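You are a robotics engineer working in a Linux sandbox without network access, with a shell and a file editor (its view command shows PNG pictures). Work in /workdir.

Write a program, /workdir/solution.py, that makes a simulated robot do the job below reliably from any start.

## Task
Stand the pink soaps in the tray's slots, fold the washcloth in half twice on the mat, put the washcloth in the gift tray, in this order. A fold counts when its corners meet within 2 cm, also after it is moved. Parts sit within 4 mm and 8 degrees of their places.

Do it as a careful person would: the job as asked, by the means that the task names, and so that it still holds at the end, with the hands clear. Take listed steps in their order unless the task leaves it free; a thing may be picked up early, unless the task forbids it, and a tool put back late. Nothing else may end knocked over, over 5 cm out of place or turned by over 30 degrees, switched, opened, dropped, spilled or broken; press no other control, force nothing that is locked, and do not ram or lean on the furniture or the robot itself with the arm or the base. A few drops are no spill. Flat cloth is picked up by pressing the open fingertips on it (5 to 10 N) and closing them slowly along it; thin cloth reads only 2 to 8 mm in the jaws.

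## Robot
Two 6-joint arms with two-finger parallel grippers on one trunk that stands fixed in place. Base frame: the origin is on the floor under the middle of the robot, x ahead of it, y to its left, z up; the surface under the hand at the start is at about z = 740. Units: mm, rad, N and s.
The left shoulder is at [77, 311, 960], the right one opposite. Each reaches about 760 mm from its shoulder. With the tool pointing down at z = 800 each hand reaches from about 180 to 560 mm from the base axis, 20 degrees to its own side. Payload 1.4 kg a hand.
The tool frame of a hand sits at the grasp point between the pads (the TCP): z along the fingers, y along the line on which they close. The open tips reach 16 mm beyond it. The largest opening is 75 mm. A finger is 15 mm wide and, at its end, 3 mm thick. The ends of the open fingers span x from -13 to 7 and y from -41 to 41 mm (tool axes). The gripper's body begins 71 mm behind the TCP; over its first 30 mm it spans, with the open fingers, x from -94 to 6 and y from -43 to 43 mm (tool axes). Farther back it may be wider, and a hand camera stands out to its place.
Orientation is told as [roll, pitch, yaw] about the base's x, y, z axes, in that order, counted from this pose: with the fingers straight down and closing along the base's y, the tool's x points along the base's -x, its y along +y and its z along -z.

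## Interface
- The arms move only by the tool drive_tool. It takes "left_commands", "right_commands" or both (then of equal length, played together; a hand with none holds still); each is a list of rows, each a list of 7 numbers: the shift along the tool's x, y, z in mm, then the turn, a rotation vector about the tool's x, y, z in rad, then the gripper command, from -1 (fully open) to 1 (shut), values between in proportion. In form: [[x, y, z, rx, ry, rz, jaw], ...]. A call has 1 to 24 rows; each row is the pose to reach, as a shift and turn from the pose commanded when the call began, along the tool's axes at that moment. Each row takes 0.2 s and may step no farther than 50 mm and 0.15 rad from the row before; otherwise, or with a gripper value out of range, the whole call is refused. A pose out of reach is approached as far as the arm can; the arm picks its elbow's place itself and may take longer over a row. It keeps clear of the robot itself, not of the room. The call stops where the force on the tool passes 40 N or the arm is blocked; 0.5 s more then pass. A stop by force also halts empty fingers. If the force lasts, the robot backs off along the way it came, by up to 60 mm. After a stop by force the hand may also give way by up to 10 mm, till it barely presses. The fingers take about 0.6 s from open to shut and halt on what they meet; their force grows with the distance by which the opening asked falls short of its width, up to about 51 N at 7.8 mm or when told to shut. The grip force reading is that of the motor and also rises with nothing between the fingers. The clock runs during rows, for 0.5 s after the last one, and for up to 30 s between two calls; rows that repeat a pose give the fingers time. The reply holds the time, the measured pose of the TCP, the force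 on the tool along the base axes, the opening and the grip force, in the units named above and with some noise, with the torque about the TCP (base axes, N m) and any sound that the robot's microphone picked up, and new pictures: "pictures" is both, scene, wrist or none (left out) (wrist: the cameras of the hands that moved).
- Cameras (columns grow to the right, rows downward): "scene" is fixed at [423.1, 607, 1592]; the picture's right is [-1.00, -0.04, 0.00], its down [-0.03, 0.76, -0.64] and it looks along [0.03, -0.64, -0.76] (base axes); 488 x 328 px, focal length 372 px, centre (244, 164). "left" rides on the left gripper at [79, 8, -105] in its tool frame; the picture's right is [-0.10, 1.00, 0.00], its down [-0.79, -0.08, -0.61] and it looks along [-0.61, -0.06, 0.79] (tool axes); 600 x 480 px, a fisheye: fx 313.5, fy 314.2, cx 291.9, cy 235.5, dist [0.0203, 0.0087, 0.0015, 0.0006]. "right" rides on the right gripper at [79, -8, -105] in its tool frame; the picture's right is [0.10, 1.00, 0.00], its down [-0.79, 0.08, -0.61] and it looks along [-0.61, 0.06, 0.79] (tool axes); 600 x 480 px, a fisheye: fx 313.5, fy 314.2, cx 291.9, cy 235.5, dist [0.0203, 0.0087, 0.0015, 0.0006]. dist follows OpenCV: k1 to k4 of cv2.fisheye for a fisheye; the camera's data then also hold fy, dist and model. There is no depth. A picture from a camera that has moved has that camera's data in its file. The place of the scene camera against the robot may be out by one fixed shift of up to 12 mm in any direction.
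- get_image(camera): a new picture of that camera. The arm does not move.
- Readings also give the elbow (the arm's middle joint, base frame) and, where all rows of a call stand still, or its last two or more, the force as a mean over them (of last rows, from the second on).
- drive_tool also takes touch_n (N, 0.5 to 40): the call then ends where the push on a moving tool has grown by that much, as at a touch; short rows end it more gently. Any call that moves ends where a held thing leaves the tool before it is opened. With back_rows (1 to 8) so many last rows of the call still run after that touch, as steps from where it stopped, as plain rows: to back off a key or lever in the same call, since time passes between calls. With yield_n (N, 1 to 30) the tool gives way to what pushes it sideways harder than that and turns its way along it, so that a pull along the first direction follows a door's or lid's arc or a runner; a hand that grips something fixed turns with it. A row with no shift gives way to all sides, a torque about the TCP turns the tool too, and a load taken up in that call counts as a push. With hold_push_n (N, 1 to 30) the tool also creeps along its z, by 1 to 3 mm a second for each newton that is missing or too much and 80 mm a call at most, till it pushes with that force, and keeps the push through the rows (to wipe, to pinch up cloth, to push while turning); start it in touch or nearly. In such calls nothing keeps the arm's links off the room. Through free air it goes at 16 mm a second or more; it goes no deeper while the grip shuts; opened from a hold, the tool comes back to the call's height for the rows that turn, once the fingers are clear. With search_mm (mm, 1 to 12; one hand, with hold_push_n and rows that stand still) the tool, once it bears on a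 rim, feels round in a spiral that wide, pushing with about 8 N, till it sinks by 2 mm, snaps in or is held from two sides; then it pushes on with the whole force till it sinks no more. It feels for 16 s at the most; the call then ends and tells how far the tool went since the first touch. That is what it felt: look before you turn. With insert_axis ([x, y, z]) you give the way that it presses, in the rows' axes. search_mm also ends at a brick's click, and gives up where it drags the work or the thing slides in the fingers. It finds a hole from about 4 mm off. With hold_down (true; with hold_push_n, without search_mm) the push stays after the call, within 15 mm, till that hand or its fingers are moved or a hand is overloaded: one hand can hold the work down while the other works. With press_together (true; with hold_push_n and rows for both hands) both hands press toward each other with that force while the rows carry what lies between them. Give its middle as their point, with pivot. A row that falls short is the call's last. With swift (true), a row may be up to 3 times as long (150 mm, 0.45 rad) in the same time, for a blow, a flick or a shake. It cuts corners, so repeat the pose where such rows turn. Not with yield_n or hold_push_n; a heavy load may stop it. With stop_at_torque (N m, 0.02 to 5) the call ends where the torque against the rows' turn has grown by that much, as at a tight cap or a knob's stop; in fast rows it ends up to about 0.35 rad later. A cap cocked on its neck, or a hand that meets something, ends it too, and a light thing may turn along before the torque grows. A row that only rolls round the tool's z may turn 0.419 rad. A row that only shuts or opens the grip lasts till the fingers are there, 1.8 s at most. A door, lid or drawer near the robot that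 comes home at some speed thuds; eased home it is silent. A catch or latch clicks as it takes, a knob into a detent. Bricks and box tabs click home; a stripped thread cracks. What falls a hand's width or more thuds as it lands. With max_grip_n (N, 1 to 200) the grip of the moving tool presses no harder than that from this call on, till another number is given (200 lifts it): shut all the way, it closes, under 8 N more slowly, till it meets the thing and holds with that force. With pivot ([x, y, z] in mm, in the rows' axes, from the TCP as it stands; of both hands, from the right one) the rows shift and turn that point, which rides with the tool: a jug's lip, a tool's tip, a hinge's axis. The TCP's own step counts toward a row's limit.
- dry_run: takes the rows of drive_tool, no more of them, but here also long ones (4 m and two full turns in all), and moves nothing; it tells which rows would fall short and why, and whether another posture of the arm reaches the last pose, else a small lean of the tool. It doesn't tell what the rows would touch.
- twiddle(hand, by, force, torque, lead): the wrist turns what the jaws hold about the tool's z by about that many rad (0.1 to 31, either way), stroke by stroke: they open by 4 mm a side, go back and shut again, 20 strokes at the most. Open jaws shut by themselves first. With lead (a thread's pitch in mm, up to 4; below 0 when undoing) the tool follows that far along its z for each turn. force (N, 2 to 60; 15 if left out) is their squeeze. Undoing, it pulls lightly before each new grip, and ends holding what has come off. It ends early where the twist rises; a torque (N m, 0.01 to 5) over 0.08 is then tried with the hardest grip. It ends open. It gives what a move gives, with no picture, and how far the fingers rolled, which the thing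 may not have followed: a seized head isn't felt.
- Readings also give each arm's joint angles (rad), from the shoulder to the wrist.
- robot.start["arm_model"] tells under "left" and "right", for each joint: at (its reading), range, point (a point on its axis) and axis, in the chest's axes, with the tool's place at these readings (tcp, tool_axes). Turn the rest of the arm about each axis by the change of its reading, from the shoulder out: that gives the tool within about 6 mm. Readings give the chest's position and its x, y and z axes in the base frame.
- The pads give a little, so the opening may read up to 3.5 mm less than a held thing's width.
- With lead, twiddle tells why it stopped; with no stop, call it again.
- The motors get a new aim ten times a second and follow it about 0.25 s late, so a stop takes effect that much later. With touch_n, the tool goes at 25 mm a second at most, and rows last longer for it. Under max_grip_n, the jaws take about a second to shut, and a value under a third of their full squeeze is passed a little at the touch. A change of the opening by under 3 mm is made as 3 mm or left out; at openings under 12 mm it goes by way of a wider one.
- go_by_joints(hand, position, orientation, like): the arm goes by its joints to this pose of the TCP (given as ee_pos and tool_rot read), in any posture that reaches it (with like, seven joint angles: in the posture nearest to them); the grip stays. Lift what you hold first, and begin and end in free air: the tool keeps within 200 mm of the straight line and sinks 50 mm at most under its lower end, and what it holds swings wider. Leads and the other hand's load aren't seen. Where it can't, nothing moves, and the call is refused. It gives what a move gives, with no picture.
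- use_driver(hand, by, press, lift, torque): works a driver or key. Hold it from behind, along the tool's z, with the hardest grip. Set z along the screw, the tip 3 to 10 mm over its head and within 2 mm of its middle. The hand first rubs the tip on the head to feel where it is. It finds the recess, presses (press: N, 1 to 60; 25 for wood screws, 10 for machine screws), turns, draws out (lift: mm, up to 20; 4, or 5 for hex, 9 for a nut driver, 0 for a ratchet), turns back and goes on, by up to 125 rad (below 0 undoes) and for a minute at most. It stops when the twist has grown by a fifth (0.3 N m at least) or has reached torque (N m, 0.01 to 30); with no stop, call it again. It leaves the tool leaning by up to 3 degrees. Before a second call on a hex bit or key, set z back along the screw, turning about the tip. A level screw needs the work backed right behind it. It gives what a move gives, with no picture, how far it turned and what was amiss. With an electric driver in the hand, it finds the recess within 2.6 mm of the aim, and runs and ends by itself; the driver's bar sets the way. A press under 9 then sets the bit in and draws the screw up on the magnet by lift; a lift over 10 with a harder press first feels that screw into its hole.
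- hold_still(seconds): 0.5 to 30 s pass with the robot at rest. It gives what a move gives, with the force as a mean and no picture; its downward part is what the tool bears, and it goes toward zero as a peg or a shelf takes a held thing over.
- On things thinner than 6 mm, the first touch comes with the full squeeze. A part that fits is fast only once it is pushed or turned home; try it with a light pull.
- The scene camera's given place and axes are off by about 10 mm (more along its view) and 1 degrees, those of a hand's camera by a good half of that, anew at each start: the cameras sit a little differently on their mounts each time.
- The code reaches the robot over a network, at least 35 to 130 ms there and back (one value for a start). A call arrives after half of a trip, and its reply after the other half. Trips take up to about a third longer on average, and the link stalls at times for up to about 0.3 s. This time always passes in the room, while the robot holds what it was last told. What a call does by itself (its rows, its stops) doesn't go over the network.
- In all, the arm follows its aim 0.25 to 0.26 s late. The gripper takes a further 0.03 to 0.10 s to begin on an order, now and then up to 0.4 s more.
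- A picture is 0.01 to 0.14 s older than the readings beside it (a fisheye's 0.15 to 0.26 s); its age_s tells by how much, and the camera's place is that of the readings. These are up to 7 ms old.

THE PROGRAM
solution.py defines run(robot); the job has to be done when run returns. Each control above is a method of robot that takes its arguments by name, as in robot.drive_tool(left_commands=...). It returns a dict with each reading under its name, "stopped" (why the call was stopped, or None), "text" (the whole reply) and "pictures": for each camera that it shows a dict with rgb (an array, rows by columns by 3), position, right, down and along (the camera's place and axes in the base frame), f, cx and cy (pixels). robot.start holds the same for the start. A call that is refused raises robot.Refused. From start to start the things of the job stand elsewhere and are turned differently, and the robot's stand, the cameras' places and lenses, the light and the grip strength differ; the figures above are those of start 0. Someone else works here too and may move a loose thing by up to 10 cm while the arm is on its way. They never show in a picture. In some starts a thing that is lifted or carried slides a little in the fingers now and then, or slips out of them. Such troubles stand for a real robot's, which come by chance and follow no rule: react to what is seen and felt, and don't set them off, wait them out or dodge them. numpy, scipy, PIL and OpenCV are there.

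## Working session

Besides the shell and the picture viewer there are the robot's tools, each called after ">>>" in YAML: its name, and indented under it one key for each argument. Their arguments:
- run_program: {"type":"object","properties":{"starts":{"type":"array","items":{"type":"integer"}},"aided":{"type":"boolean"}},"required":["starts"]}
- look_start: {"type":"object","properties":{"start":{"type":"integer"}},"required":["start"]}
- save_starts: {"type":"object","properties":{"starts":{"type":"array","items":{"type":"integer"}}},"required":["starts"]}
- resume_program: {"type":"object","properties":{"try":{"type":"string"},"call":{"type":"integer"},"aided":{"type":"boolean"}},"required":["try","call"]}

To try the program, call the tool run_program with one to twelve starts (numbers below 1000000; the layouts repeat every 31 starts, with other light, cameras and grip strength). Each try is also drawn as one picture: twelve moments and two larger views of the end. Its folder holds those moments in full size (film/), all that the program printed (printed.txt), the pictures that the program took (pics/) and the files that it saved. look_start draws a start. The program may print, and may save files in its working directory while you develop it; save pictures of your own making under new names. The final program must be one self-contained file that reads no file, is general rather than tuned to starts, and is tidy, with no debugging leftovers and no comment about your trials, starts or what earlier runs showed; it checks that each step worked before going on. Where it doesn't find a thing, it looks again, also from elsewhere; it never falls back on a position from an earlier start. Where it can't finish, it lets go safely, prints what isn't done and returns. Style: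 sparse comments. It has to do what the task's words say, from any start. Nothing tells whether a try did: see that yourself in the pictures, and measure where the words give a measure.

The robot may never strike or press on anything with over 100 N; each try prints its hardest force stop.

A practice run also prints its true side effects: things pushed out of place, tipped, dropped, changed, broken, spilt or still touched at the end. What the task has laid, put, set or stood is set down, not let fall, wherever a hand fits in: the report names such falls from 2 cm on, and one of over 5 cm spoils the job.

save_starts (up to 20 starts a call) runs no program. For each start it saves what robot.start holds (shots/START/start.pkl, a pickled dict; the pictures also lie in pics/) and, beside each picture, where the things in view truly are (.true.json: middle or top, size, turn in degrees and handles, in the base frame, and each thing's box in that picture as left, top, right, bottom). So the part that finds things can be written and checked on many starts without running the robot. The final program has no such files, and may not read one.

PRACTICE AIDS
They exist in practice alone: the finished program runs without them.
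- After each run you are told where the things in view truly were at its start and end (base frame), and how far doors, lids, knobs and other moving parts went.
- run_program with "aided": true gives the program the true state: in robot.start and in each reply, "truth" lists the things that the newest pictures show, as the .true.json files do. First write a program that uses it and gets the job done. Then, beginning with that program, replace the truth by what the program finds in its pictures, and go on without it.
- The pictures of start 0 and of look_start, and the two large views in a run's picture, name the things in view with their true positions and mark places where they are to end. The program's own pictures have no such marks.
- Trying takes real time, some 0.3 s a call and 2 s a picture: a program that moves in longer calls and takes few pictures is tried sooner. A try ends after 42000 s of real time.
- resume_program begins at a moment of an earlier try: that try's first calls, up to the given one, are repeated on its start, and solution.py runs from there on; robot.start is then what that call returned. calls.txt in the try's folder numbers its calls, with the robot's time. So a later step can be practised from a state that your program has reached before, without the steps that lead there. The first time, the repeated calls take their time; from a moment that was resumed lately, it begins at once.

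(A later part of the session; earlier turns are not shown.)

```bash
cd /workdir && cat src/a_geometry.py src/c_robot.py
```

```text
"""Stand the soaps in the tray, spread the washcloth, fold it twice and lay it in the tray.

Lengths are in mm and angles in rad; a pose is a pair (position, rotation matrix) in the base frame.
"""
import contextlib
import copy
import functools
import itertools

import cv2
import numpy as np
from scipy import ndimage

TABLE_Z = 740.0
MAT_Z = 742.0
MAT_HALF = 170.0
# The bench in the mat's frame: its front edge, and the walls behind it and on its right.
BENCH_FRONT, BENCH_BACK, BENCH_RIGHT = -190.0, 510.0, -470.0
TRAY_HALF = np.array([130.0, 104.0])
TRAY_HEIGHT = 30.0
TRAY_FLOOR = 5.0
TRAY_WALL = 6.0
SLOT_X = 94.0
SLOT_YS = (-75.0, -25.0, 25.0, 75.0)
SLOT_HALF = np.array([28.0, 13.0])
BED_X, BED_HALF = -34.0, np.array([90.0, 98.0])
SOAP_HALF = np.array([27.0, 12.0, 27.0])
SOAP_ROUNDING = 2.0
FINGER_REACH = 16.0
FULL_OPENING = 75.0

UP = np.array([0.0, 0.0, 1.0])
TOOL_DOWN = np.diag([-1.0, 1.0, -1.0])


class Trouble(Exception):
    """A step could not be done."""


class Surprise(Trouble):
    """Things are not as they were thought to be."""


# ---------------------------------------------------------------- geometry

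def rot(vector):
    return cv2.Rodrigues(np.asarray(vector, float))[0]


def rotvec(R):
    return cv2.Rodrigues(np.ascontiguousarray(R, float))[0].ravel()


def rot_about(axis, angle):
    R = np.zeros(np.shape(angle) + (3, 3))
    i, j = (axis + 1) % 3, (axis + 2) % 3
    R[..., axis, axis] = 1
    R[..., i, i] = R[..., j, j] = np.cos(angle)
    R[..., i, j], R[..., j, i] = -np.sin(angle), np.sin(angle)
    return R


def rot_x(angle):
    return rot_about(0, angle)


def rot_y(angle):
    return rot_about(1, angle)


def rot_z(angle):
    return rot_about(2, angle)


def turned(R, v):
    return (R @ np.asarray(v, float)[..., None])[..., 0]


def norm(v):
    return np.linalg.norm(v, axis=-1)


def unit(v):
    v = np.asarray(v, float)
    return v / np.maximum(norm(v), 1e-9)[..., None]


def wrap(a, period=2 * np.pi):
    return (a + period / 2) % period - period / 2


def heading(v):
    return np.arctan2(v[..., 1], v[..., 0])


def at_height(p, z):
    return np.array([p[0], p[1], z], float)


def hand_turn(yaw, lean=0.0):
    """Fingers down, turned by yaw, their tips swung by lean away from the camera's side."""
    return rot_z(yaw) @ rot_y(-lean) @ TOOL_DOWN


def compose(a, b):
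    return a[0] + turned(a[1], b[0]), a[1] @ b[1]


def inverse(a):
    back = np.swapaxes(a[1], -1, -2)
    return -turned(back, a[0]), back


def shifted(pose, by):
    return pose[0] + by, pose[1]


def blend(a, b, t):
    return a[0] + t * (b[0] - a[0]), rot(t * rotvec(b[1] @ a[1].T)) @ a[1]


def to_world(pose, points):
    return np.asarray(points, float) @ pose[1].T + pose[0]


def to_local(pose, points):
    return (np.asarray(points, float) - pose[0]) @ pose[1]


def carried(poses, points):
    """The points at each of many poses."""
    return points @ np.swapaxes(poses[1], -1, -2) + poses[0][..., None, :]


class Box:
    def __init__(self, pose, half):
        self.pose, self.half = pose, np.asarray(half, float)

    def gap(self, points):
        beyond = np.abs(to_local(self.pose, points)) - self.half
        return norm(np.maximum(beyond, 0)) + np.minimum(beyond.max(-1), 0)

    def corners(self):
        return to_world(self.pose, np.array(list(itertools.product((-1, 1), repeat=3))) * self.half)


def twist(axis, through, about):
    return np.r_[np.cross(axis, about - through), axis]


def frame_twists(pose, about):
    """How a point and its axes move with shifts and turns along the axes of pose."""
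    return [np.r_[a, 0, 0, 0] for a in pose[1].T] + [twist(a, pose[0], about) for a in pose[1].T]


# ---------------------------------------------------------------- arm kinematics

SIDE = {"left": 1, "right": -1}
JOINT_LOW = np.array([-2.583, -1.535, 0.40, -1.535, 0.035, -2.059])
JOINT_HIGH = np.array([3.019, 2.059, 3.054, 1.535, 3.106, 2.059])
UPPER_ARM, FOREARM, WRIST_LINK = 264.0, np.array([245.0, 0.0, 60.0]), 74.0
WRIST_TO_TCP = np.array([44.0, 0.0, 166.3])
FLANGE = np.array([[0.0, 0.0, 1.0], [0.0, 1.0, 0.0], [-1.0, 0.0, 0.0]])


def arm_base(side):
    return np.array([60.0, 300.0 * side, 960.0])


def chain(side, q):
    """The tool's pose, a point on each joint's axis, and the axes; for one set of joint angles or many."""
    q = np.moveaxis(q, -1, 0)
    R = rot_z(-side * q[0])
    axes = [-side * R[..., 2]] + [R[..., 1]] * 3
    points = [arm_base(side) + reach * R[..., 0] for reach in (0, 20)]
    for angle, link in zip((q[1], q[2] - np.pi / 2, q[3]), (UPPER_ARM * UP, FOREARM, [WRIST_LINK, 0, 0])):
        R = R @ rot_y(angle)
        points.append(points[-1] + R @ link)
    axes.append(side * R[..., 2])
    R = R @ rot_z(side * (q[4] - np.pi / 2))
    axes.append(-side * R[..., 0])
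    R = R @ rot_x(-side * q[5]) @ FLANGE
    return (points[-1] + R @ WRIST_TO_TCP, R), np.stack(points + points[-1:], -2), np.stack(axes, -2)


def solve_joints(side, pose):
    """Elbow-up joint angles for one pose or many, regardless of their limits; the arm points at what is too far for it."""
    wrist = pose[0] - pose[1] @ WRIST_TO_TCP - arm_base(side)
    azimuth = heading(wrist)
    M = rot_z(-azimuth) @ pose[1] @ FLANGE.T
    pitch = np.arctan2(-M[..., 2, 0], M[..., 0, 0])
    r = norm(wrist[..., :2]) - 20 - WRIST_LINK * np.cos(pitch)
    z = wrist[..., 2] + WRIST_LINK * np.sin(pitch)
    fore = norm(FOREARM)
    cosine = (r * r + z * z - UPPER_ARM ** 2 - fore ** 2) / (2 * UPPER_ARM * fore)
    bend = np.arccos(np.clip(cosine, -1, 0.996))
    q2 = np.arctan2(r, z) - np.arctan2(fore * np.sin(bend), UPPER_ARM + fore * np.cos(bend))
    q3 = bend + np.arctan2(FOREARM[2], FOREARM[0])
    return np.stack([-side * azimuth, q2, q3, pitch - q2 - q3 + np.pi / 2,
                     np.pi / 2 + side * np.arcsin(np.clip(M[..., 1, 0], -1, 1)),
                     -side * np.arctan2(-M[..., 1, 2], M[..., 1, 1])], -1)


def joint_margin(q):
    return np.minimum(q - JOINT_LOW, JOINT_HIGH - q).min(-1)

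# ---------------------------------------------------------------- the arms

JOINT_LAG = np.array([3.7, 12.0, 5.5, 4.0, 4.5, 5.5]) * 1e-3
JOINT_STIFFNESS = np.array([80, 80, 80, 15, 10, 10]) * 1e3
OPEN_TIPS = np.array([[5.7, -39.0, 13.5], [5.7, 39.0, 13.5]])
FINGERTIP = np.array([0.0, 0.0, FINGER_REACH])
# An arm's errors: shift and turn of its base, joint offsets, shift and turn of its camera, play of its first joint.
ERROR_SIGMAS = np.r_[12, 6, 4, [0.012] * 3, 0.01, 0.02, 0.02, 0.05, 0.015, 0.04, [6] * 3, [0.009] * 3, 0.003]
# A finger's section at its tip and at its root: z, its ends in x, its thickness.
FINGER_SECTIONS = np.array([[FINGER_REACH, -8, 7, 3], [-68, -70, 7, 16]])
HAND_BALLS = np.array([[x, y, -82, 16] for x in (-82, -44, -6) for y in (-38, 0, 38)]
                      + [[-44, 0, -118, 36], [-44, 0, -160, 36]]
                      + [[x, 0, -122, 10] for x in (15, 35, 55)] + [[88, 0, -118, 22]], float)
MOUNTING_PLATE = Box((np.array([45.0, 0.0, 860.0]), np.eye(3)), [136, 400, 40])
LINE_OF_SIGHT = unit([-0.33, 0.0, 0.94])


def pose_of(vector):
    return vector[:3], rot(vector[3:6])


def finger_points(opening, bulk=1.0):
    """Points along the edges of the two fingers."""
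    z, back, front, thick = np.linspace(*FINGER_SECTIONS, 8).T * [[1], [1], [1], [bulk]]
    return np.array([np.c_[np.concatenate([back, front] * 2), sign * (opening / 2 + np.r_[0 * z, 0 * z, thick, thick]), np.tile(z, 4)]
                     for sign in (-1, 1)])


class Arm:
    """One arm. Joint angles are as the motors read them, poses are where the hand truly is.

    The joints are soft, so the command (aim) leads the wanted angles (goal) by what friction holds
    back (way), by a learnt correction (trim) and by what it takes to press on something (push).
    """

    def __init__(self, name, start):
        self.name, self.side = name, SIDE[name]
        self.errors = np.zeros(len(ERROR_SIGMAS))
        self.way = np.zeros(6)
        self.white = self.hidden = self.tips = None
        self.load = np.zeros((0, 3))
        self.mounts = []
        self.read(start)
        self.restart()
        self.jaw = self.width

    def read(self, reply):
        q = np.delete(reply[self.name + "_joint angles"], 2)
        roll, pitch, yaw = reply[self.name + "_tool_rot"]
        (p, R), points, axes = chain(self.side, q)
        miss = np.r_[reply[self.name + "_ee_pos"] - p, rotvec(rot_z(yaw) @ rot_y(pitch) @ rot_x(roll) @ TOOL_DOWN @ R.T)]
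        weight = np.repeat([1 / 0.1, 1 / 0.0015], 3)
        J = np.vstack([np.cross(axes, p - points).T, axes.T]) * weight[:, None]
        self.q = q + np.linalg.solve(J.T @ J + np.eye(6) / 0.0008 ** 2, J.T @ (miss * weight))
        self.width = reply[self.name + "_width"]
        self.force = np.array(reply.get(self.name + "_mean force", reply[self.name + "_force"]), float)

    def restart(self):
        """After a stop the robot's command is where the hand has got to."""
        self.goal, self.aim = self.q, chain(self.side, self.q)[0]
        self.trim, self.push, self.checks = np.zeros(6), np.zeros(3), 0

    def check_aim(self):
        """In free air the readings tell where the command must be."""
        told = chain(self.side, self.q + JOINT_LAG * self.way)[0]
        self.checks = self.checks + 1 if norm(told[0] - self.aim[0]) < 20 else 0
        self.aim = blend(self.aim, told, max(1 / (self.checks + 1), 0.15))

    def base_error(self):
        shift, turn = pose_of(self.errors)
        return arm_base(self.side) + shift - turn @ arm_base(self.side), turn

    def offsets(self, way):
        return self.errors[6:12] + np.r_[self.errors[18] * way, np.zeros(5)]

    def pose_at(self, q, way=0.0):
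        return compose(self.base_error(), chain(self.side, q + self.offsets(way))[0])

    @property
    def pose(self):
        return self.pose_at(self.q, self.way[0])

    @property
    def target(self):
        return self.pose_at(self.goal, self.way[0])

    @property
    def tip(self):
        return to_world(self.pose, FINGERTIP)

    def joints(self, pose, way=0.0):
        return solve_joints(self.side, compose(inverse(self.base_error()), pose)) - self.offsets(way)

    def margin(self, pose):
        return joint_margin(self.joints(pose))

    def body(self, q, opening=None, load=None):
        """Balls that cover the arm, the hand, its camera and its load: centres and radii."""
        tool, joints, axes = chain(self.side, q + self.offsets(0))
        ends = np.moveaxis(joints, -2, 0)
        links = [a + t * (b - a) for a, b, n in zip(ends[1:], ends[2:], (3, 6, 2)) for t in np.linspace(0, 1, n + 1)[1:]]
        links.append(ends[4] + 52 * self.side * axes[..., 4, :])
        fingers = finger_points(self.width if opening is None else opening).reshape(-1, 3)
        hand = np.vstack([HAND_BALLS[:, :3], fingers, self.load if load is None else load])
        centres = np.concatenate([np.stack(links, -2), carried(tool, hand)], -2)
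        radii = np.r_[[45] * 3, [38] * 9, HAND_BALLS[:, 3], np.zeros(len(hand) - len(HAND_BALLS))]
        return to_world(self.base_error(), centres), radii

    def mount(self):
        shifts, turns = zip(*self.mounts)
        return np.mean(shifts, axis=0), rot(np.mean([rotvec(R @ turns[0].T) for R in turns], axis=0)) @ turns[0]

    def eye(self):
        """The camera's pose in the tool's frame."""
        return compose(self.mount(), pose_of(self.errors[12:18]))

    def camera_pose(self, given, q, way):
        on_tool = compose(inverse(chain(self.side, q)[0]), given)
        return compose(self.pose_at(q, way), compose(on_tool, pose_of(self.errors[12:18])))

    def error_twists(self, camera, q, way, about):
        """How a point that rides with the camera moves with each of the arm's errors."""
        _, points, axes = chain(self.side, q + self.offsets(way))
        joints = [twist(a, p, about) for a, p in zip(axes, points)]
        base = frame_twists((arm_base(self.side), np.eye(3)), about)
        return np.array(base + joints + frame_twists(camera, about) + [way * joints[0]]).T

    def lead_to(self, q, jaw, push):
        """The command that leads on to these joint angles: a pose and an opening."""
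        self.way = np.clip(self.way + (q - self.goal) / 0.0015, -1, 1)
        self.goal, self.jaw, self.push = q, jaw, push
        tool, points, axes = chain(self.side, q)
        torque = np.cross(axes, to_world(tool, FINGERTIP) - points) @ push
        self.aim = chain(self.side, q + JOINT_LAG * self.way + self.trim + torque / JOINT_STIFFNESS)[0]
        return self.aim, jaw


def in_sight(rays, R):
    """Whether the camera of a hand that is turned by R shows what lies along these rays, past the open fingers."""
    across, aside, _ = np.moveaxis(unit(rays) @ R, -1, 0)
    return (across < 0.03) & (np.abs(aside) < 0.62) & (across > np.where(np.abs(aside) > 0.42, -0.6, -0.47))


def drive_row(origin, pose, opening):
    p, R = compose(inverse(origin), pose)
    return [*p, *rotvec(R), float(np.clip(1 - 2 * opening / FULL_OPENING, -1, 1))]


def rows_needed(a, b):
    return int(max(norm(b[0] - a[0]) / 48, norm(rotvec(b[1] @ a[1].T)) / 0.125)) + 1


def pace(paths, step):
    """Resample joint paths of equal length into rows of at most step mm that ease in and out."""
    effort = 1e-6
    for arm, path in paths.items():
        p, R = chain(arm.side, path)[0]
        turn = np.maximum(np.linalg.norm(np.diff(R, axis=0), axis=(1, 2)) / np.sqrt(2), np.abs(np.diff(path, axis=0)).max(1))
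        effort = np.maximum(effort, np.maximum(norm(np.diff(p, axis=0)) / step, turn / min(0.11, 0.006 * step)))
    done = np.r_[0, np.cumsum(effort)]
    speeds = np.ones(int(np.ceil(done[-1] + (1.0 if done[-1] > 0.5 else 0))))
    speeds[[0, -1]] = 0.5
    marks = np.cumsum(speeds) / speeds.sum() * done[-1]
    return {arm: np.array([np.interp(marks, done, joint) for joint in path.T]).T for arm, path in paths.items()}


class Rig:
    """The robot's two arms and three cameras, and what they have to keep clear of."""

    def __init__(self, robot):
        self.robot = robot
        self.left, self.right = self.arms = [Arm(name, robot.start) for name in SIDE]
        self.mat, self.looks = None, 0
        self.scene_pose = given_pose(self.picture("scene"))
        self.scene_white = None
        self.rests = {self.left: self.rest_joints(self.left, (0.45, 1.35)), self.right: self.rest_joints(self.right, (-0.1,))}
        for arm in self.arms:
            arm.mounts.append(compose(inverse(chain(arm.side, arm.q)[0]), given_pose(self.picture(arm.name))))

    def other(self, arm):
        return self.left if arm is self.right else self.right

    def room(self, body, things=(), floor=MAT_Z):
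        """How far a body keeps from the walls, the robot's plate, a level floor and some things."""
        centres, radii = body
        gaps = [centres[..., 2] - floor] + [thing.gap(centres) for thing in (MOUNTING_PLATE, *things)]
        if self.mat is not None:
            local = to_local(self.mat, centres)
< truncated lines 395-469 >
...ose[0], np.degrees(rotvec(arm.pose[1] @ pose[1].T))]) for arm, pose in goals.items()])  #dev

    def miss(self, arm, pose):
        return max(norm((arm.pose[0] - pose[0])[:2]), 60 * norm(rotvec(arm.pose[1] @ pose[1].T)))

    def swing(self, goals, jaws=None, floor=800.0):
        """Travel by the joints, bending the way till it clears the walls, the other arm and all that is lower than floor."""
        t = np.linspace(0, 1, 25)[:, None]
        paths = {arm: arm.goal + t * (q - arm.goal) for arm, q in goals.items()}
        bends = np.random.default_rng(0).normal(size=(400, 6)) * np.linspace(0, 0.55, 400)[:, None]
        for arm, straight in paths.items():
            best = -np.inf
            for bend in bends:
                path = straight + np.sin(np.pi * t) * bend
                if joint_margin(path).min() >= min(0.0, joint_margin(straight).min()):
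                    rooms = np.array([self.room(arm.body(path), floor=floor), self.gap({**paths, arm: path})])
                    wanted = np.minimum(np.minimum(rooms[:, :1] + 120 * t.T, rooms[:, -1:] + 120 * (1 - t.T)), 35)
                    if (rooms - wanted).min() > best:
                        best, chosen = (rooms - wanted).min(), path
                    if best > -3:
                        break
            if best < -3: note('  swing shortfall', arm.name, best)  #dev
            if best < -25:
                raise Trouble("the %s arm has no free way" % arm.name)
            paths[arm] = chosen
            arm.trim = np.zeros(6)
        if not self.play(pace(paths, 36.0), jaws, {arm: np.zeros(3) for arm in goals}):
            return False
        for arm in goals:
            arm.check_aim()
        return True

    def rest_joints(self, arm, yaws):
        """Joint angles for waiting at one of some bearings: the first at which the scene camera sees past the arm."""
        rests = [solve_joints(arm.side, (arm_base(arm.side) + rot_z(yaw) @ [215, 0, 50], hand_turn(yaw, 0.15))) for yaw in yaws]
        aside = [(norm(to_local(self.scene_pose, centres)[:, :2]) - radii).min() for centres, radii in map(arm.body, rests)]
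        return rests[np.minimum(aside, 40).argmax()]

    def park(self, *arms):
        goals = {arm: self.rests[arm] for arm in arms if np.abs(arm.q - self.rests[arm]).max() > 0.1}
        if goals:
            self.swing(goals)

    def nearer_arm(self, place):
        """The arm to look at a place with; the other one makes way."""
        arm = min(self.arms, key=lambda arm: norm(place[:2] - arm_base(arm.side)[:2]) - 60 * (arm is self.right))
        self.park(self.other(arm))
        return arm

    def draw_back(self):
        """Open and lift the hands that are down on the bench."""
        for arm in self.arms:
            if arm.tip[2] < MAT_Z + 45:
                self.stay([arm], 3, {arm: max(arm.width, 30)}, {arm: np.zeros(3)})
                self.play(pace({arm: np.array([arm.q, arm.joints(shifted(arm.pose, 70 * UP))])}, 18))

    def picture(self, camera):
        return self.call("get_image", camera=camera)["pictures"][camera]

    def view(self, arm):
        picture = self.picture(arm.name)
        pose = arm.camera_pose(given_pose(picture), arm.q, arm.way[0])
        view = View(picture, pose, arm.white, self.hidden_by_fingers(arm, picture))
        view.source = (picture, pose, arm.white, self.hidden_by_fingers(arm, picture))  #dev
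        return view

    def look(self, arm, target, distance, count, radius=0.0):
        """Views from above of all within a radius of a point, at about that distance and from places well apart."""
        random = np.random.default_rng(self.looks)
        self.looks += 1
        yaw, lean, roll, reach, x, y = random.uniform([-np.pi, -0.4, -0.4, 0.8, -0.6, -0.6], [np.pi, 1.2, 0.4, 1.25, 0.6, 0.6], (6000, 6)).T
        R = hand_turn(yaw, lean) @ rot_x(roll)
        eye = target + radius * np.c_[x, y, 0 * x] - R @ LINE_OF_SIGHT * distance * reach[:, None]
        q = arm.joints((eye - R @ arm.eye()[0], R))
        fine = joint_margin(q) > 0.1
        fine[fine] = (self.room(arm.body(q[fine], FULL_OPENING), floor=800) > 30) & (self.gap({arm: q[fine]}) > 40)
        ring = np.arange(12) * np.pi / 6
        rays = target + radius * np.c_[np.cos(ring), np.sin(ring), 0 * ring] - eye[fine, None]
        shown = in_sight(rays, R[fine])
        worth = shown * -unit(rays)[..., 2] * np.minimum(distance / norm(rays), 1) ** 0.5
        q, eye, seen, views = q[fine], eye[fine], np.zeros(len(ring)), []
        for _ in range(count if fine.any() else 0):
            apart = np.min([norm(eye - view.pose[0]) / distance for view in views] + [np.full(len(q), 0.6)], axis=0)
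            need = 0.35 ** seen
            best = np.argmax(3 * worth @ need / need.sum() + (1 if radius else 2) * apart - 0.12 * norm(q - arm.q))
            self.swing({arm: q[best]}, {} if len(arm.load) else {arm: FULL_OPENING})
            seen += shown[best]
            views.append(self.view(arm))
        return views

    def look_from(self, arm, target, side, points, floor=785.0):
        """A close view of a target and some points about it, as nearly from a given side as the arm allows."""
        random = np.random.default_rng(self.looks)
        self.looks += 1
        yaw, lean, roll, distance, x, y = random.uniform([-np.pi, -0.9, -0.7, 150, -0.16, -0.35], [np.pi, 1.2, 0.7, 280, 0.25, 0.35], (80000, 6)).T
        R = hand_turn(yaw, lean) @ rot_x(roll)
        back = -turned(R, unit(LINE_OF_SIGHT + np.c_[x, y, 0 * x]))
        eye = target + back * distance[:, None]
        costs = np.where(in_sight(points - eye[:, None], R).all(-1), norm(back - side) + distance / 700, np.inf)
        some = np.argsort(costs)[:4000]
        q = arm.joints((eye[some] - R[some] @ arm.eye()[0], R[some]))
        fine = (joint_margin(q) > 0.08) & np.isfinite(costs[some])
        fine[fine] = (self.room(arm.body(q[fine], FULL_OPENING), floor=floor) > 25) & (self.gap({arm: q[fine]}) > 40)
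        if not fine.any():
            raise Surprise("the %s hand can't get a close view" % arm.name)
        self.swing({arm: q[fine][np.argmin(costs[some][fine] + 0.04 * norm(q[fine] - arm.q))]}, {arm: FULL_OPENING}, floor)
        return self.view(arm)

    def hidden_by_fingers(self, arm, picture):
        if arm.hidden is None:
            return None
        hidden = arm.hidden.astype(np.uint8)
        lens = View(picture, arm.eye(), arm.white)
        if arm.width < FULL_OPENING - 3:
            hidden[:int(lens.project([0, 0, -68])[1]) - 25] = 0
            cv2.fillConvexPoly(hidden, cv2.convexHull(cv2.findNonZero(hidden)), 1)
        for points in filter(len, [*finger_points(max(arm.width, 0), 1.8), arm.load]):
            cv2.fillConvexPoly(hidden, cv2.convexHull(np.int32(lens.project(points))), 1)
        return cv2.dilate(hidden, disc(3)) > 0

    def scene_view(self):
        picture = self.picture("scene")
        view = View(picture, self.scene_pose, self.scene_white, self.hidden_by_arms(View(picture, self.scene_pose, 0)))
        view.source = (picture, self.scene_pose, self.scene_white, view.open < 0.5)  #dev
        return view

    def hidden_by_arms(self, view):
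        hidden = np.zeros(view.grey.shape, np.uint8)
        for arm in self.arms:
            for centre, radius in zip(*arm.body(arm.q)):
                depth = to_local(view.pose, centre)[2]
                if depth > 100:
                    cv2.circle(hidden, tuple(map(int, view.project(centre))), int((radius + 14) * view.focal[0] / depth), 1, -1)
        return hidden > 0


# ---------------------------------------------------------------- calibration

class Survey:
    """Finds the arms' and cameras' errors, and the mat, from how the mat looks at various poses of the hands."""

    def __init__(self, rig):
        self.rig = rig
        self.sights, self.misfits = [], []
        self.mat = self.first_mat = None

    def run(self):
        rig = self.rig
        rig.stay(rig.arms, 2, {arm: FULL_OPENING for arm in rig.arms})
        rig.park(*rig.arms)
        rig.mat = self.mat = self.first_mat = self.locate_mat()
        for arm in rig.arms:
            self.tour(arm)
            rig.park(arm)
        self.align_scene()
        rig.mat = self.mat

    def locate_mat(self):
        rig = self.rig
        fit = find_mat(rig.scene_view())
        for arm, yaw in itertools.product(rig.arms, (0.6, 0.0)):
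            if fit is None:
                turn = -arm.side * yaw
                rig.swing({arm: solve_joints(arm.side, (arm_base(arm.side) + rot_z(turn) @ [300, 0, 70], hand_turn(turn, 0.15)))})
                fit = find_mat(rig.view(arm))
                rig.park(arm)
        if fit is None:
            raise Trouble("the mat was not found")
        return at_height(fit.pose[0], MAT_Z), rot_z(heading(fit.pose[1][:, 0]))

    def outlooks(self, arm, count):
        """Joint angles, as unlike as possible, at which the camera has the mat in sight; in the order of a short tour."""
        random = np.random.default_rng(count)
        options = []
        for _ in range(2500):
            yaw, lean, roll, height = random.uniform([-2, -0.35, -0.45, 885], [2, 0.75, 0.45, 1010])
            R = hand_turn(yaw - 0.6 * arm.side, lean) @ rot_x(roll)
            aim = R @ LINE_OF_SIGHT
            eye = self.mat[0] + [*random.uniform(-50, 50, 2), 0] - aim * (height + (R @ arm.eye()[0])[2] - MAT_Z) / -aim[2]
            pose = eye - R @ arm.eye()[0], R
            q = arm.joints(pose)
            if joint_margin(q) > 0.12 and aim[2] < -0.6 and eye[2] > 900 and pose[0][0] > 240 and abs(q[5]) < 1.5 and q[0] > -0.3 and q[2] > 0.8:
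                if self.rig.room(arm.body(q), floor=800) > 45 and self.rig.gap({arm: q}) > 50:
                    options.append(q)
        if len(options) < count:
            raise Trouble("the %s hand can't get a view of the mat" % arm.name)
        options = np.array(options)
        chosen = [options[norm(options - np.median(options, axis=0)).argmin()]]
        while len(chosen) < count:
            chosen.append(options[norm((options[:, None] - chosen) * [1.5, 1, 1, 1, 1.5, 0.6]).min(1).argmax()])
        order, left = [chosen[0]], chosen[1:]
        while left:
            order.append(left.pop(int(np.argmin([np.abs(q - order[-1]).max() for q in left]))))
        return order

    def tour(self, arm):
        """Look at the mat from more and more places, till enough of the sights agree."""
        rig, shots = self.rig, []
        for count in (9, 6, 5):
            for q in self.outlooks(arm, count):
                rig.swing({arm: q}, floor=830)
                picture = rig.picture(arm.name)
                shots.append((picture, arm.q, arm.way[0]))
                arm.mounts.append(compose(inverse(chain(arm.side, arm.q)[0]), given_pose(picture)))
            keep('tour_' + arm.name, shots[-count:])  #dev
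            self.digest(arm, shots)
            if sum(sight[0] is arm and misfit < 10 for sight, misfit in zip(self.sights, self.misfits)) >= 7:
                return
        raise Trouble("the %s hand's camera doesn't show the mat well enough" % arm.name)

    def digest(self, arm, shots):
        views = [View(picture, given_pose(picture)) for picture, _, _ in shots]
        arm.white = np.median([view.white for view in views], axis=0)
        arm.tips, gripper = fingertips([view.grey / view.level for view in views])
        arm.hidden = cv2.dilate(gripper.astype(np.uint8), disc(2)) > 0
        arm.lens = views[0]
        for reaches in (None, (12, 8, 5, 3, 3)):
            self.sights = [sight for sight in self.sights if sight[0] is not arm]
            for picture, q, way in shots:
                view = View(picture, arm.camera_pose(given_pose(picture), q, way), arm.white, arm.hidden)
                fit = find_mat(view) if reaches is None else Fit([view], mat_model, self.mat, [8, 8, 8, 0.03, 0.03, 0.03], reaches)
                if fit is not None and fit.support >= 70 and norm(fit.pose[0] - self.mat[0]) < 90:
                    self.sights.append((arm, given_pose(picture), q, way, compose(inverse(view.pose), fit.pose), fit.information))
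            self.solve()
        note(arm.name, 'errors', arm.errors[:3], np.degrees(arm.errors[3:12]), arm.errors[12:15], np.degrees(arm.errors[15:]), 'misfits', np.array(self.misfits), 'mat', self.mat[0], np.degrees(heading(self.mat[1][:, 0])))  #dev

    def solve(self):
        arms, size = self.rig.arms, len(ERROR_SIGMAS)
        prior = np.r_[ERROR_SIGMAS, ERROR_SIGMAS, 30, 30, 0.05] ** -2
        for iteration in range(10):
            drift = np.r_[arms[0].errors, arms[1].errors, (self.mat[0] - self.first_mat[0])[:2], rotvec(self.mat[1] @ self.first_mat[1].T)[2]]
            H, b = np.diag(prior), prior * drift
            self.misfits = []
            for arm, given, q, way, relative, information in self.sights:
                camera = arm.camera_pose(given, q, way)
                centre, R = compose(camera, relative)
                miss = np.r_[centre - self.mat[0], rotvec(R @ self.mat[1].T)]
                miss[5] = wrap(miss[5], np.pi / 2)
                shake = np.array(frame_twists(camera, centre)).T * np.repeat([0.35, 0.0008], 3)
                W = np.linalg.inv(shake @ shake.T + 0.4 ** 2 * np.linalg.inv(information + np.diag(np.repeat([1e-4, 1.0], 3))))
                self.misfits.append(np.sqrt(miss @ W @ miss))
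                W = W / (1 + miss @ W @ miss / (16 + 1e4 * 0.2 ** iteration))
                J = np.zeros((6, len(prior)))
                J[:, arms.index(arm) * size + np.arange(size)] = arm.error_twists(camera, q, way, centre)
                J[[0, 1, 5], [-3, -2, -1]] = -1
                H, b = H + J.T @ W @ J, b + J.T @ W @ miss
            for index, arm in enumerate(arms):
                if arm.tips is not None:
                    miss = self.tip_miss(arm, np.zeros(6))
                    J = np.zeros((4, len(prior)))
                    J[:, index * size + np.arange(12, 18)] = np.array([self.tip_miss(arm, 1e-4 * e) - miss for e in np.eye(6)]).T / 1e-4
                    weight = 0.3 / (1 + miss @ miss / (25 + 1e4 * 0.2 ** iteration))
                    H, b = H + weight * J.T @ J, b + weight * J.T @ miss
            step = -np.linalg.solve(H, b)
            for index, arm in enumerate(arms):
                arm.errors = arm.errors + step[index * size:(index + 1) * size]
            self.mat = self.mat[0] + [*step[-3:-1], 0], rot_z(step[-1]) @ self.mat[1]

    def tip_miss(self, arm, change):
        arm.lens.pose = compose(arm.mount(), pose_of(arm.errors[12:18] + change))
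        return (arm.lens.project(OPEN_TIPS) - arm.tips).ravel()

    def align_scene(self):
        view = self.rig.scene_view()
        fit = find_mat(view)
        self.rig.scene_white = view.white
        if fit is not None and norm(fit.pose[0] - self.mat[0]) < 90:
            self.rig.scene_pose = compose(self.mat, compose(inverse(fit.pose), view.pose))
```

```bash
cd /workdir && sed -n 180,270p src/c_robot.py
```

```text
    def other(self, arm):
        return self.left if arm is self.right else self.right

    def room(self, body, things=(), floor=MAT_Z):
        """How far a body keeps from the walls, the robot's plate, a level floor and some things."""
        centres, radii = body
        gaps = [centres[..., 2] - floor] + [thing.gap(centres) for thing in (MOUNTING_PLATE, *things)]
        if self.mat is not None:
            local = to_local(self.mat, centres)
            gaps += [local[..., 1] - BENCH_RIGHT, BENCH_BACK - local[..., 0]]
        return (np.min(gaps, axis=0) - radii).min(-1)

    def gap(self, joints):
        """The room between the two arms at these joint angles; an arm that isn't named stays where it is."""
        (a, first), (b, second) = (arm.body(joints.get(arm, arm.q)) for arm in self.arms)
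        some = (first > 0) | (np.arange(len(first)) % 8 == 3), (second > 0) | (np.arange(len(second)) % 8 == 3)
        apart = norm(a[..., some[0], None, :] - b[..., None, some[1], :])
        return (apart - np.maximum(first[some[0], None], 8) - np.maximum(second[some[1]], 8)).min((-1, -2))

    def call(self, control, **arguments):
        reply = getattr(self.robot, control)(**arguments)
        _T['n'] += 1; _T['t'] = reply.get('time_s', _T['t']); _T['truth'] = reply.get('truth') or _T.get('truth')  #dev
        if reply['stopped'] or 'reach' in reply['text'] or 'sound' in reply['text'] or 'heard' in reply['text']: note('  !', [l for l in reply['text'].split('\n') if not l.startswith(('left_', 'right_', 'chest', 'time', 'left joints', 'right joints'))])  #dev
        if "left_ee_pos" in reply:
            for arm in self.arms:
                arm.read(reply)
        return reply

    def play(self, paths, jaws=None, pushes=None, **options):
        """Play rows of joint angles. Openings and pushes are given for each row, or reached evenly. False if stopped."""
        count = len(next(iter(paths.values())))
        stops = {}
        for arm, path in paths.items():
            jaw, push = (jaws or {}).get(arm, arm.jaw), np.asarray((pushes or {}).get(arm, arm.push), float)
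            stops[arm] = [(arm.aim, arm.jaw), *map(arm.lead_to, path, jaw if np.ndim(jaw) else np.linspace(arm.jaw, jaw, count + 1)[1:],
                                                   push if push.ndim > 1 else np.linspace(arm.push, push, count + 1)[1:])]
        splits = np.max([[rows_needed(a[0], b[0]) for a, b in zip(own, own[1:])] for own in stops.values()], axis=0)
        stops = {arm: own[:1] + [(blend(a[0], b[0], (k + 1) / n), b[1]) for a, b, n in zip(own, own[1:], splits) for k in range(n)]
                 for arm, own in stops.items()}
        for part in np.array_split(np.arange(splits.sum()), np.ceil(splits.sum() / 24)):
            commands = {arm.name + "_commands": [drive_row(own[part[0]][0], *own[i + 1]) for i in part] for arm, own in stops.items()}
            if self.call("drive_tool", **commands, **options)["stopped"]:
                for arm in paths:
                    arm.restart()
                return False
        return True

    def stay(self, arms, rows, jaws=None, pushes=None, **options):
        return self.play({arm: [arm.goal] * rows for arm in arms}, jaws, pushes, **options)

    def path_through(self, arm, poses):
        """Joint angles along straight lines from the hand's target through some poses."""
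        stops = [arm.target] + list(poses)
        dense = [blend(a, b, t) for a, b in zip(stops, stops[1:]) for t in np.linspace(0, 1, 9)[1:]]
        path, way = [arm.goal], arm.way[0]
        for pose in dense:
            way = np.clip(way + (arm.joints(pose, way)[0] - path[-1][0]) / 0.006, -1, 1)
            path.append(arm.joints(pose, way))
        if joint_margin(np.array(path)).min() < -0.12 or norm(arm.pose_at(path[-1])[0] - stops[-1][0]) > 20:
            raise Surprise("a place is out of the %s arm's reach" % arm.name)

    def follow(self, routes, step=25.0, jaws=None, pushes=None, **options):
        """Move the hands in straight lines through lists of poses of equal length."""
        return self.play(pace({arm: self.path_through(arm, poses) for arm, poses in routes.items()}, step), jaws, pushes, **options)

    def settle(self, goals, tolerance=1.5, tries=3):
        """Come down onto poses, again and again from the same side, till the readings agree with them sideways."""
        for attempt in range(tries):
            paths = {}
            for arm, pose in goals.items():
                if attempt == 0 or self.miss(arm, pose) > tolerance:
                    q = arm.joints(pose, 1.0)
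                    lift = arm.joints(shifted(pose, 14 * UP), 1.0) - q
                    back = np.where(lift > 0, 1, -1) * np.maximum(np.abs(lift), 0.014) * [0, 1, 1, 1, 1, 1] - [0.008, 0, 0, 0, 0, 0]
                    if attempt:
                        arm.trim = np.clip(arm.trim + (q - arm.q) * (1.0 if attempt == 1 else 0.6), -0.04, 0.04)
                    start = pace({arm: np.array([arm.goal, q + back])}, 25.0)[arm]
                    paths[arm] = list(start) + [q + back * t for t in (1.0, 0.6, 0.25, 0.0)]
            if not paths:
                break
            count = max(map(len, paths.values()))
            self.play({arm: path[:1] * (count - len(path)) + path for arm, path in paths.items()})
            note('   settle', *[(np.r_[arm.pose[0] - pose[0], np.degrees(rotvec(arm.pose[1] @ pose[1].T))]) for arm, pose in goals.items()])  #dev

    def miss(self, arm, pose):
        return max(norm((arm.pose[0] - pose[0])[:2]), 60 * norm(rotvec(arm.pose[1] @ pose[1].T)))

    def swing(self, goals, jaws=None, floor=800.0):
        """Travel by the joints, bending the way till it clears the walls, the other arm and all that is lower than floor."""
        t = np.linspace(0, 1, 25)[:, None]
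```

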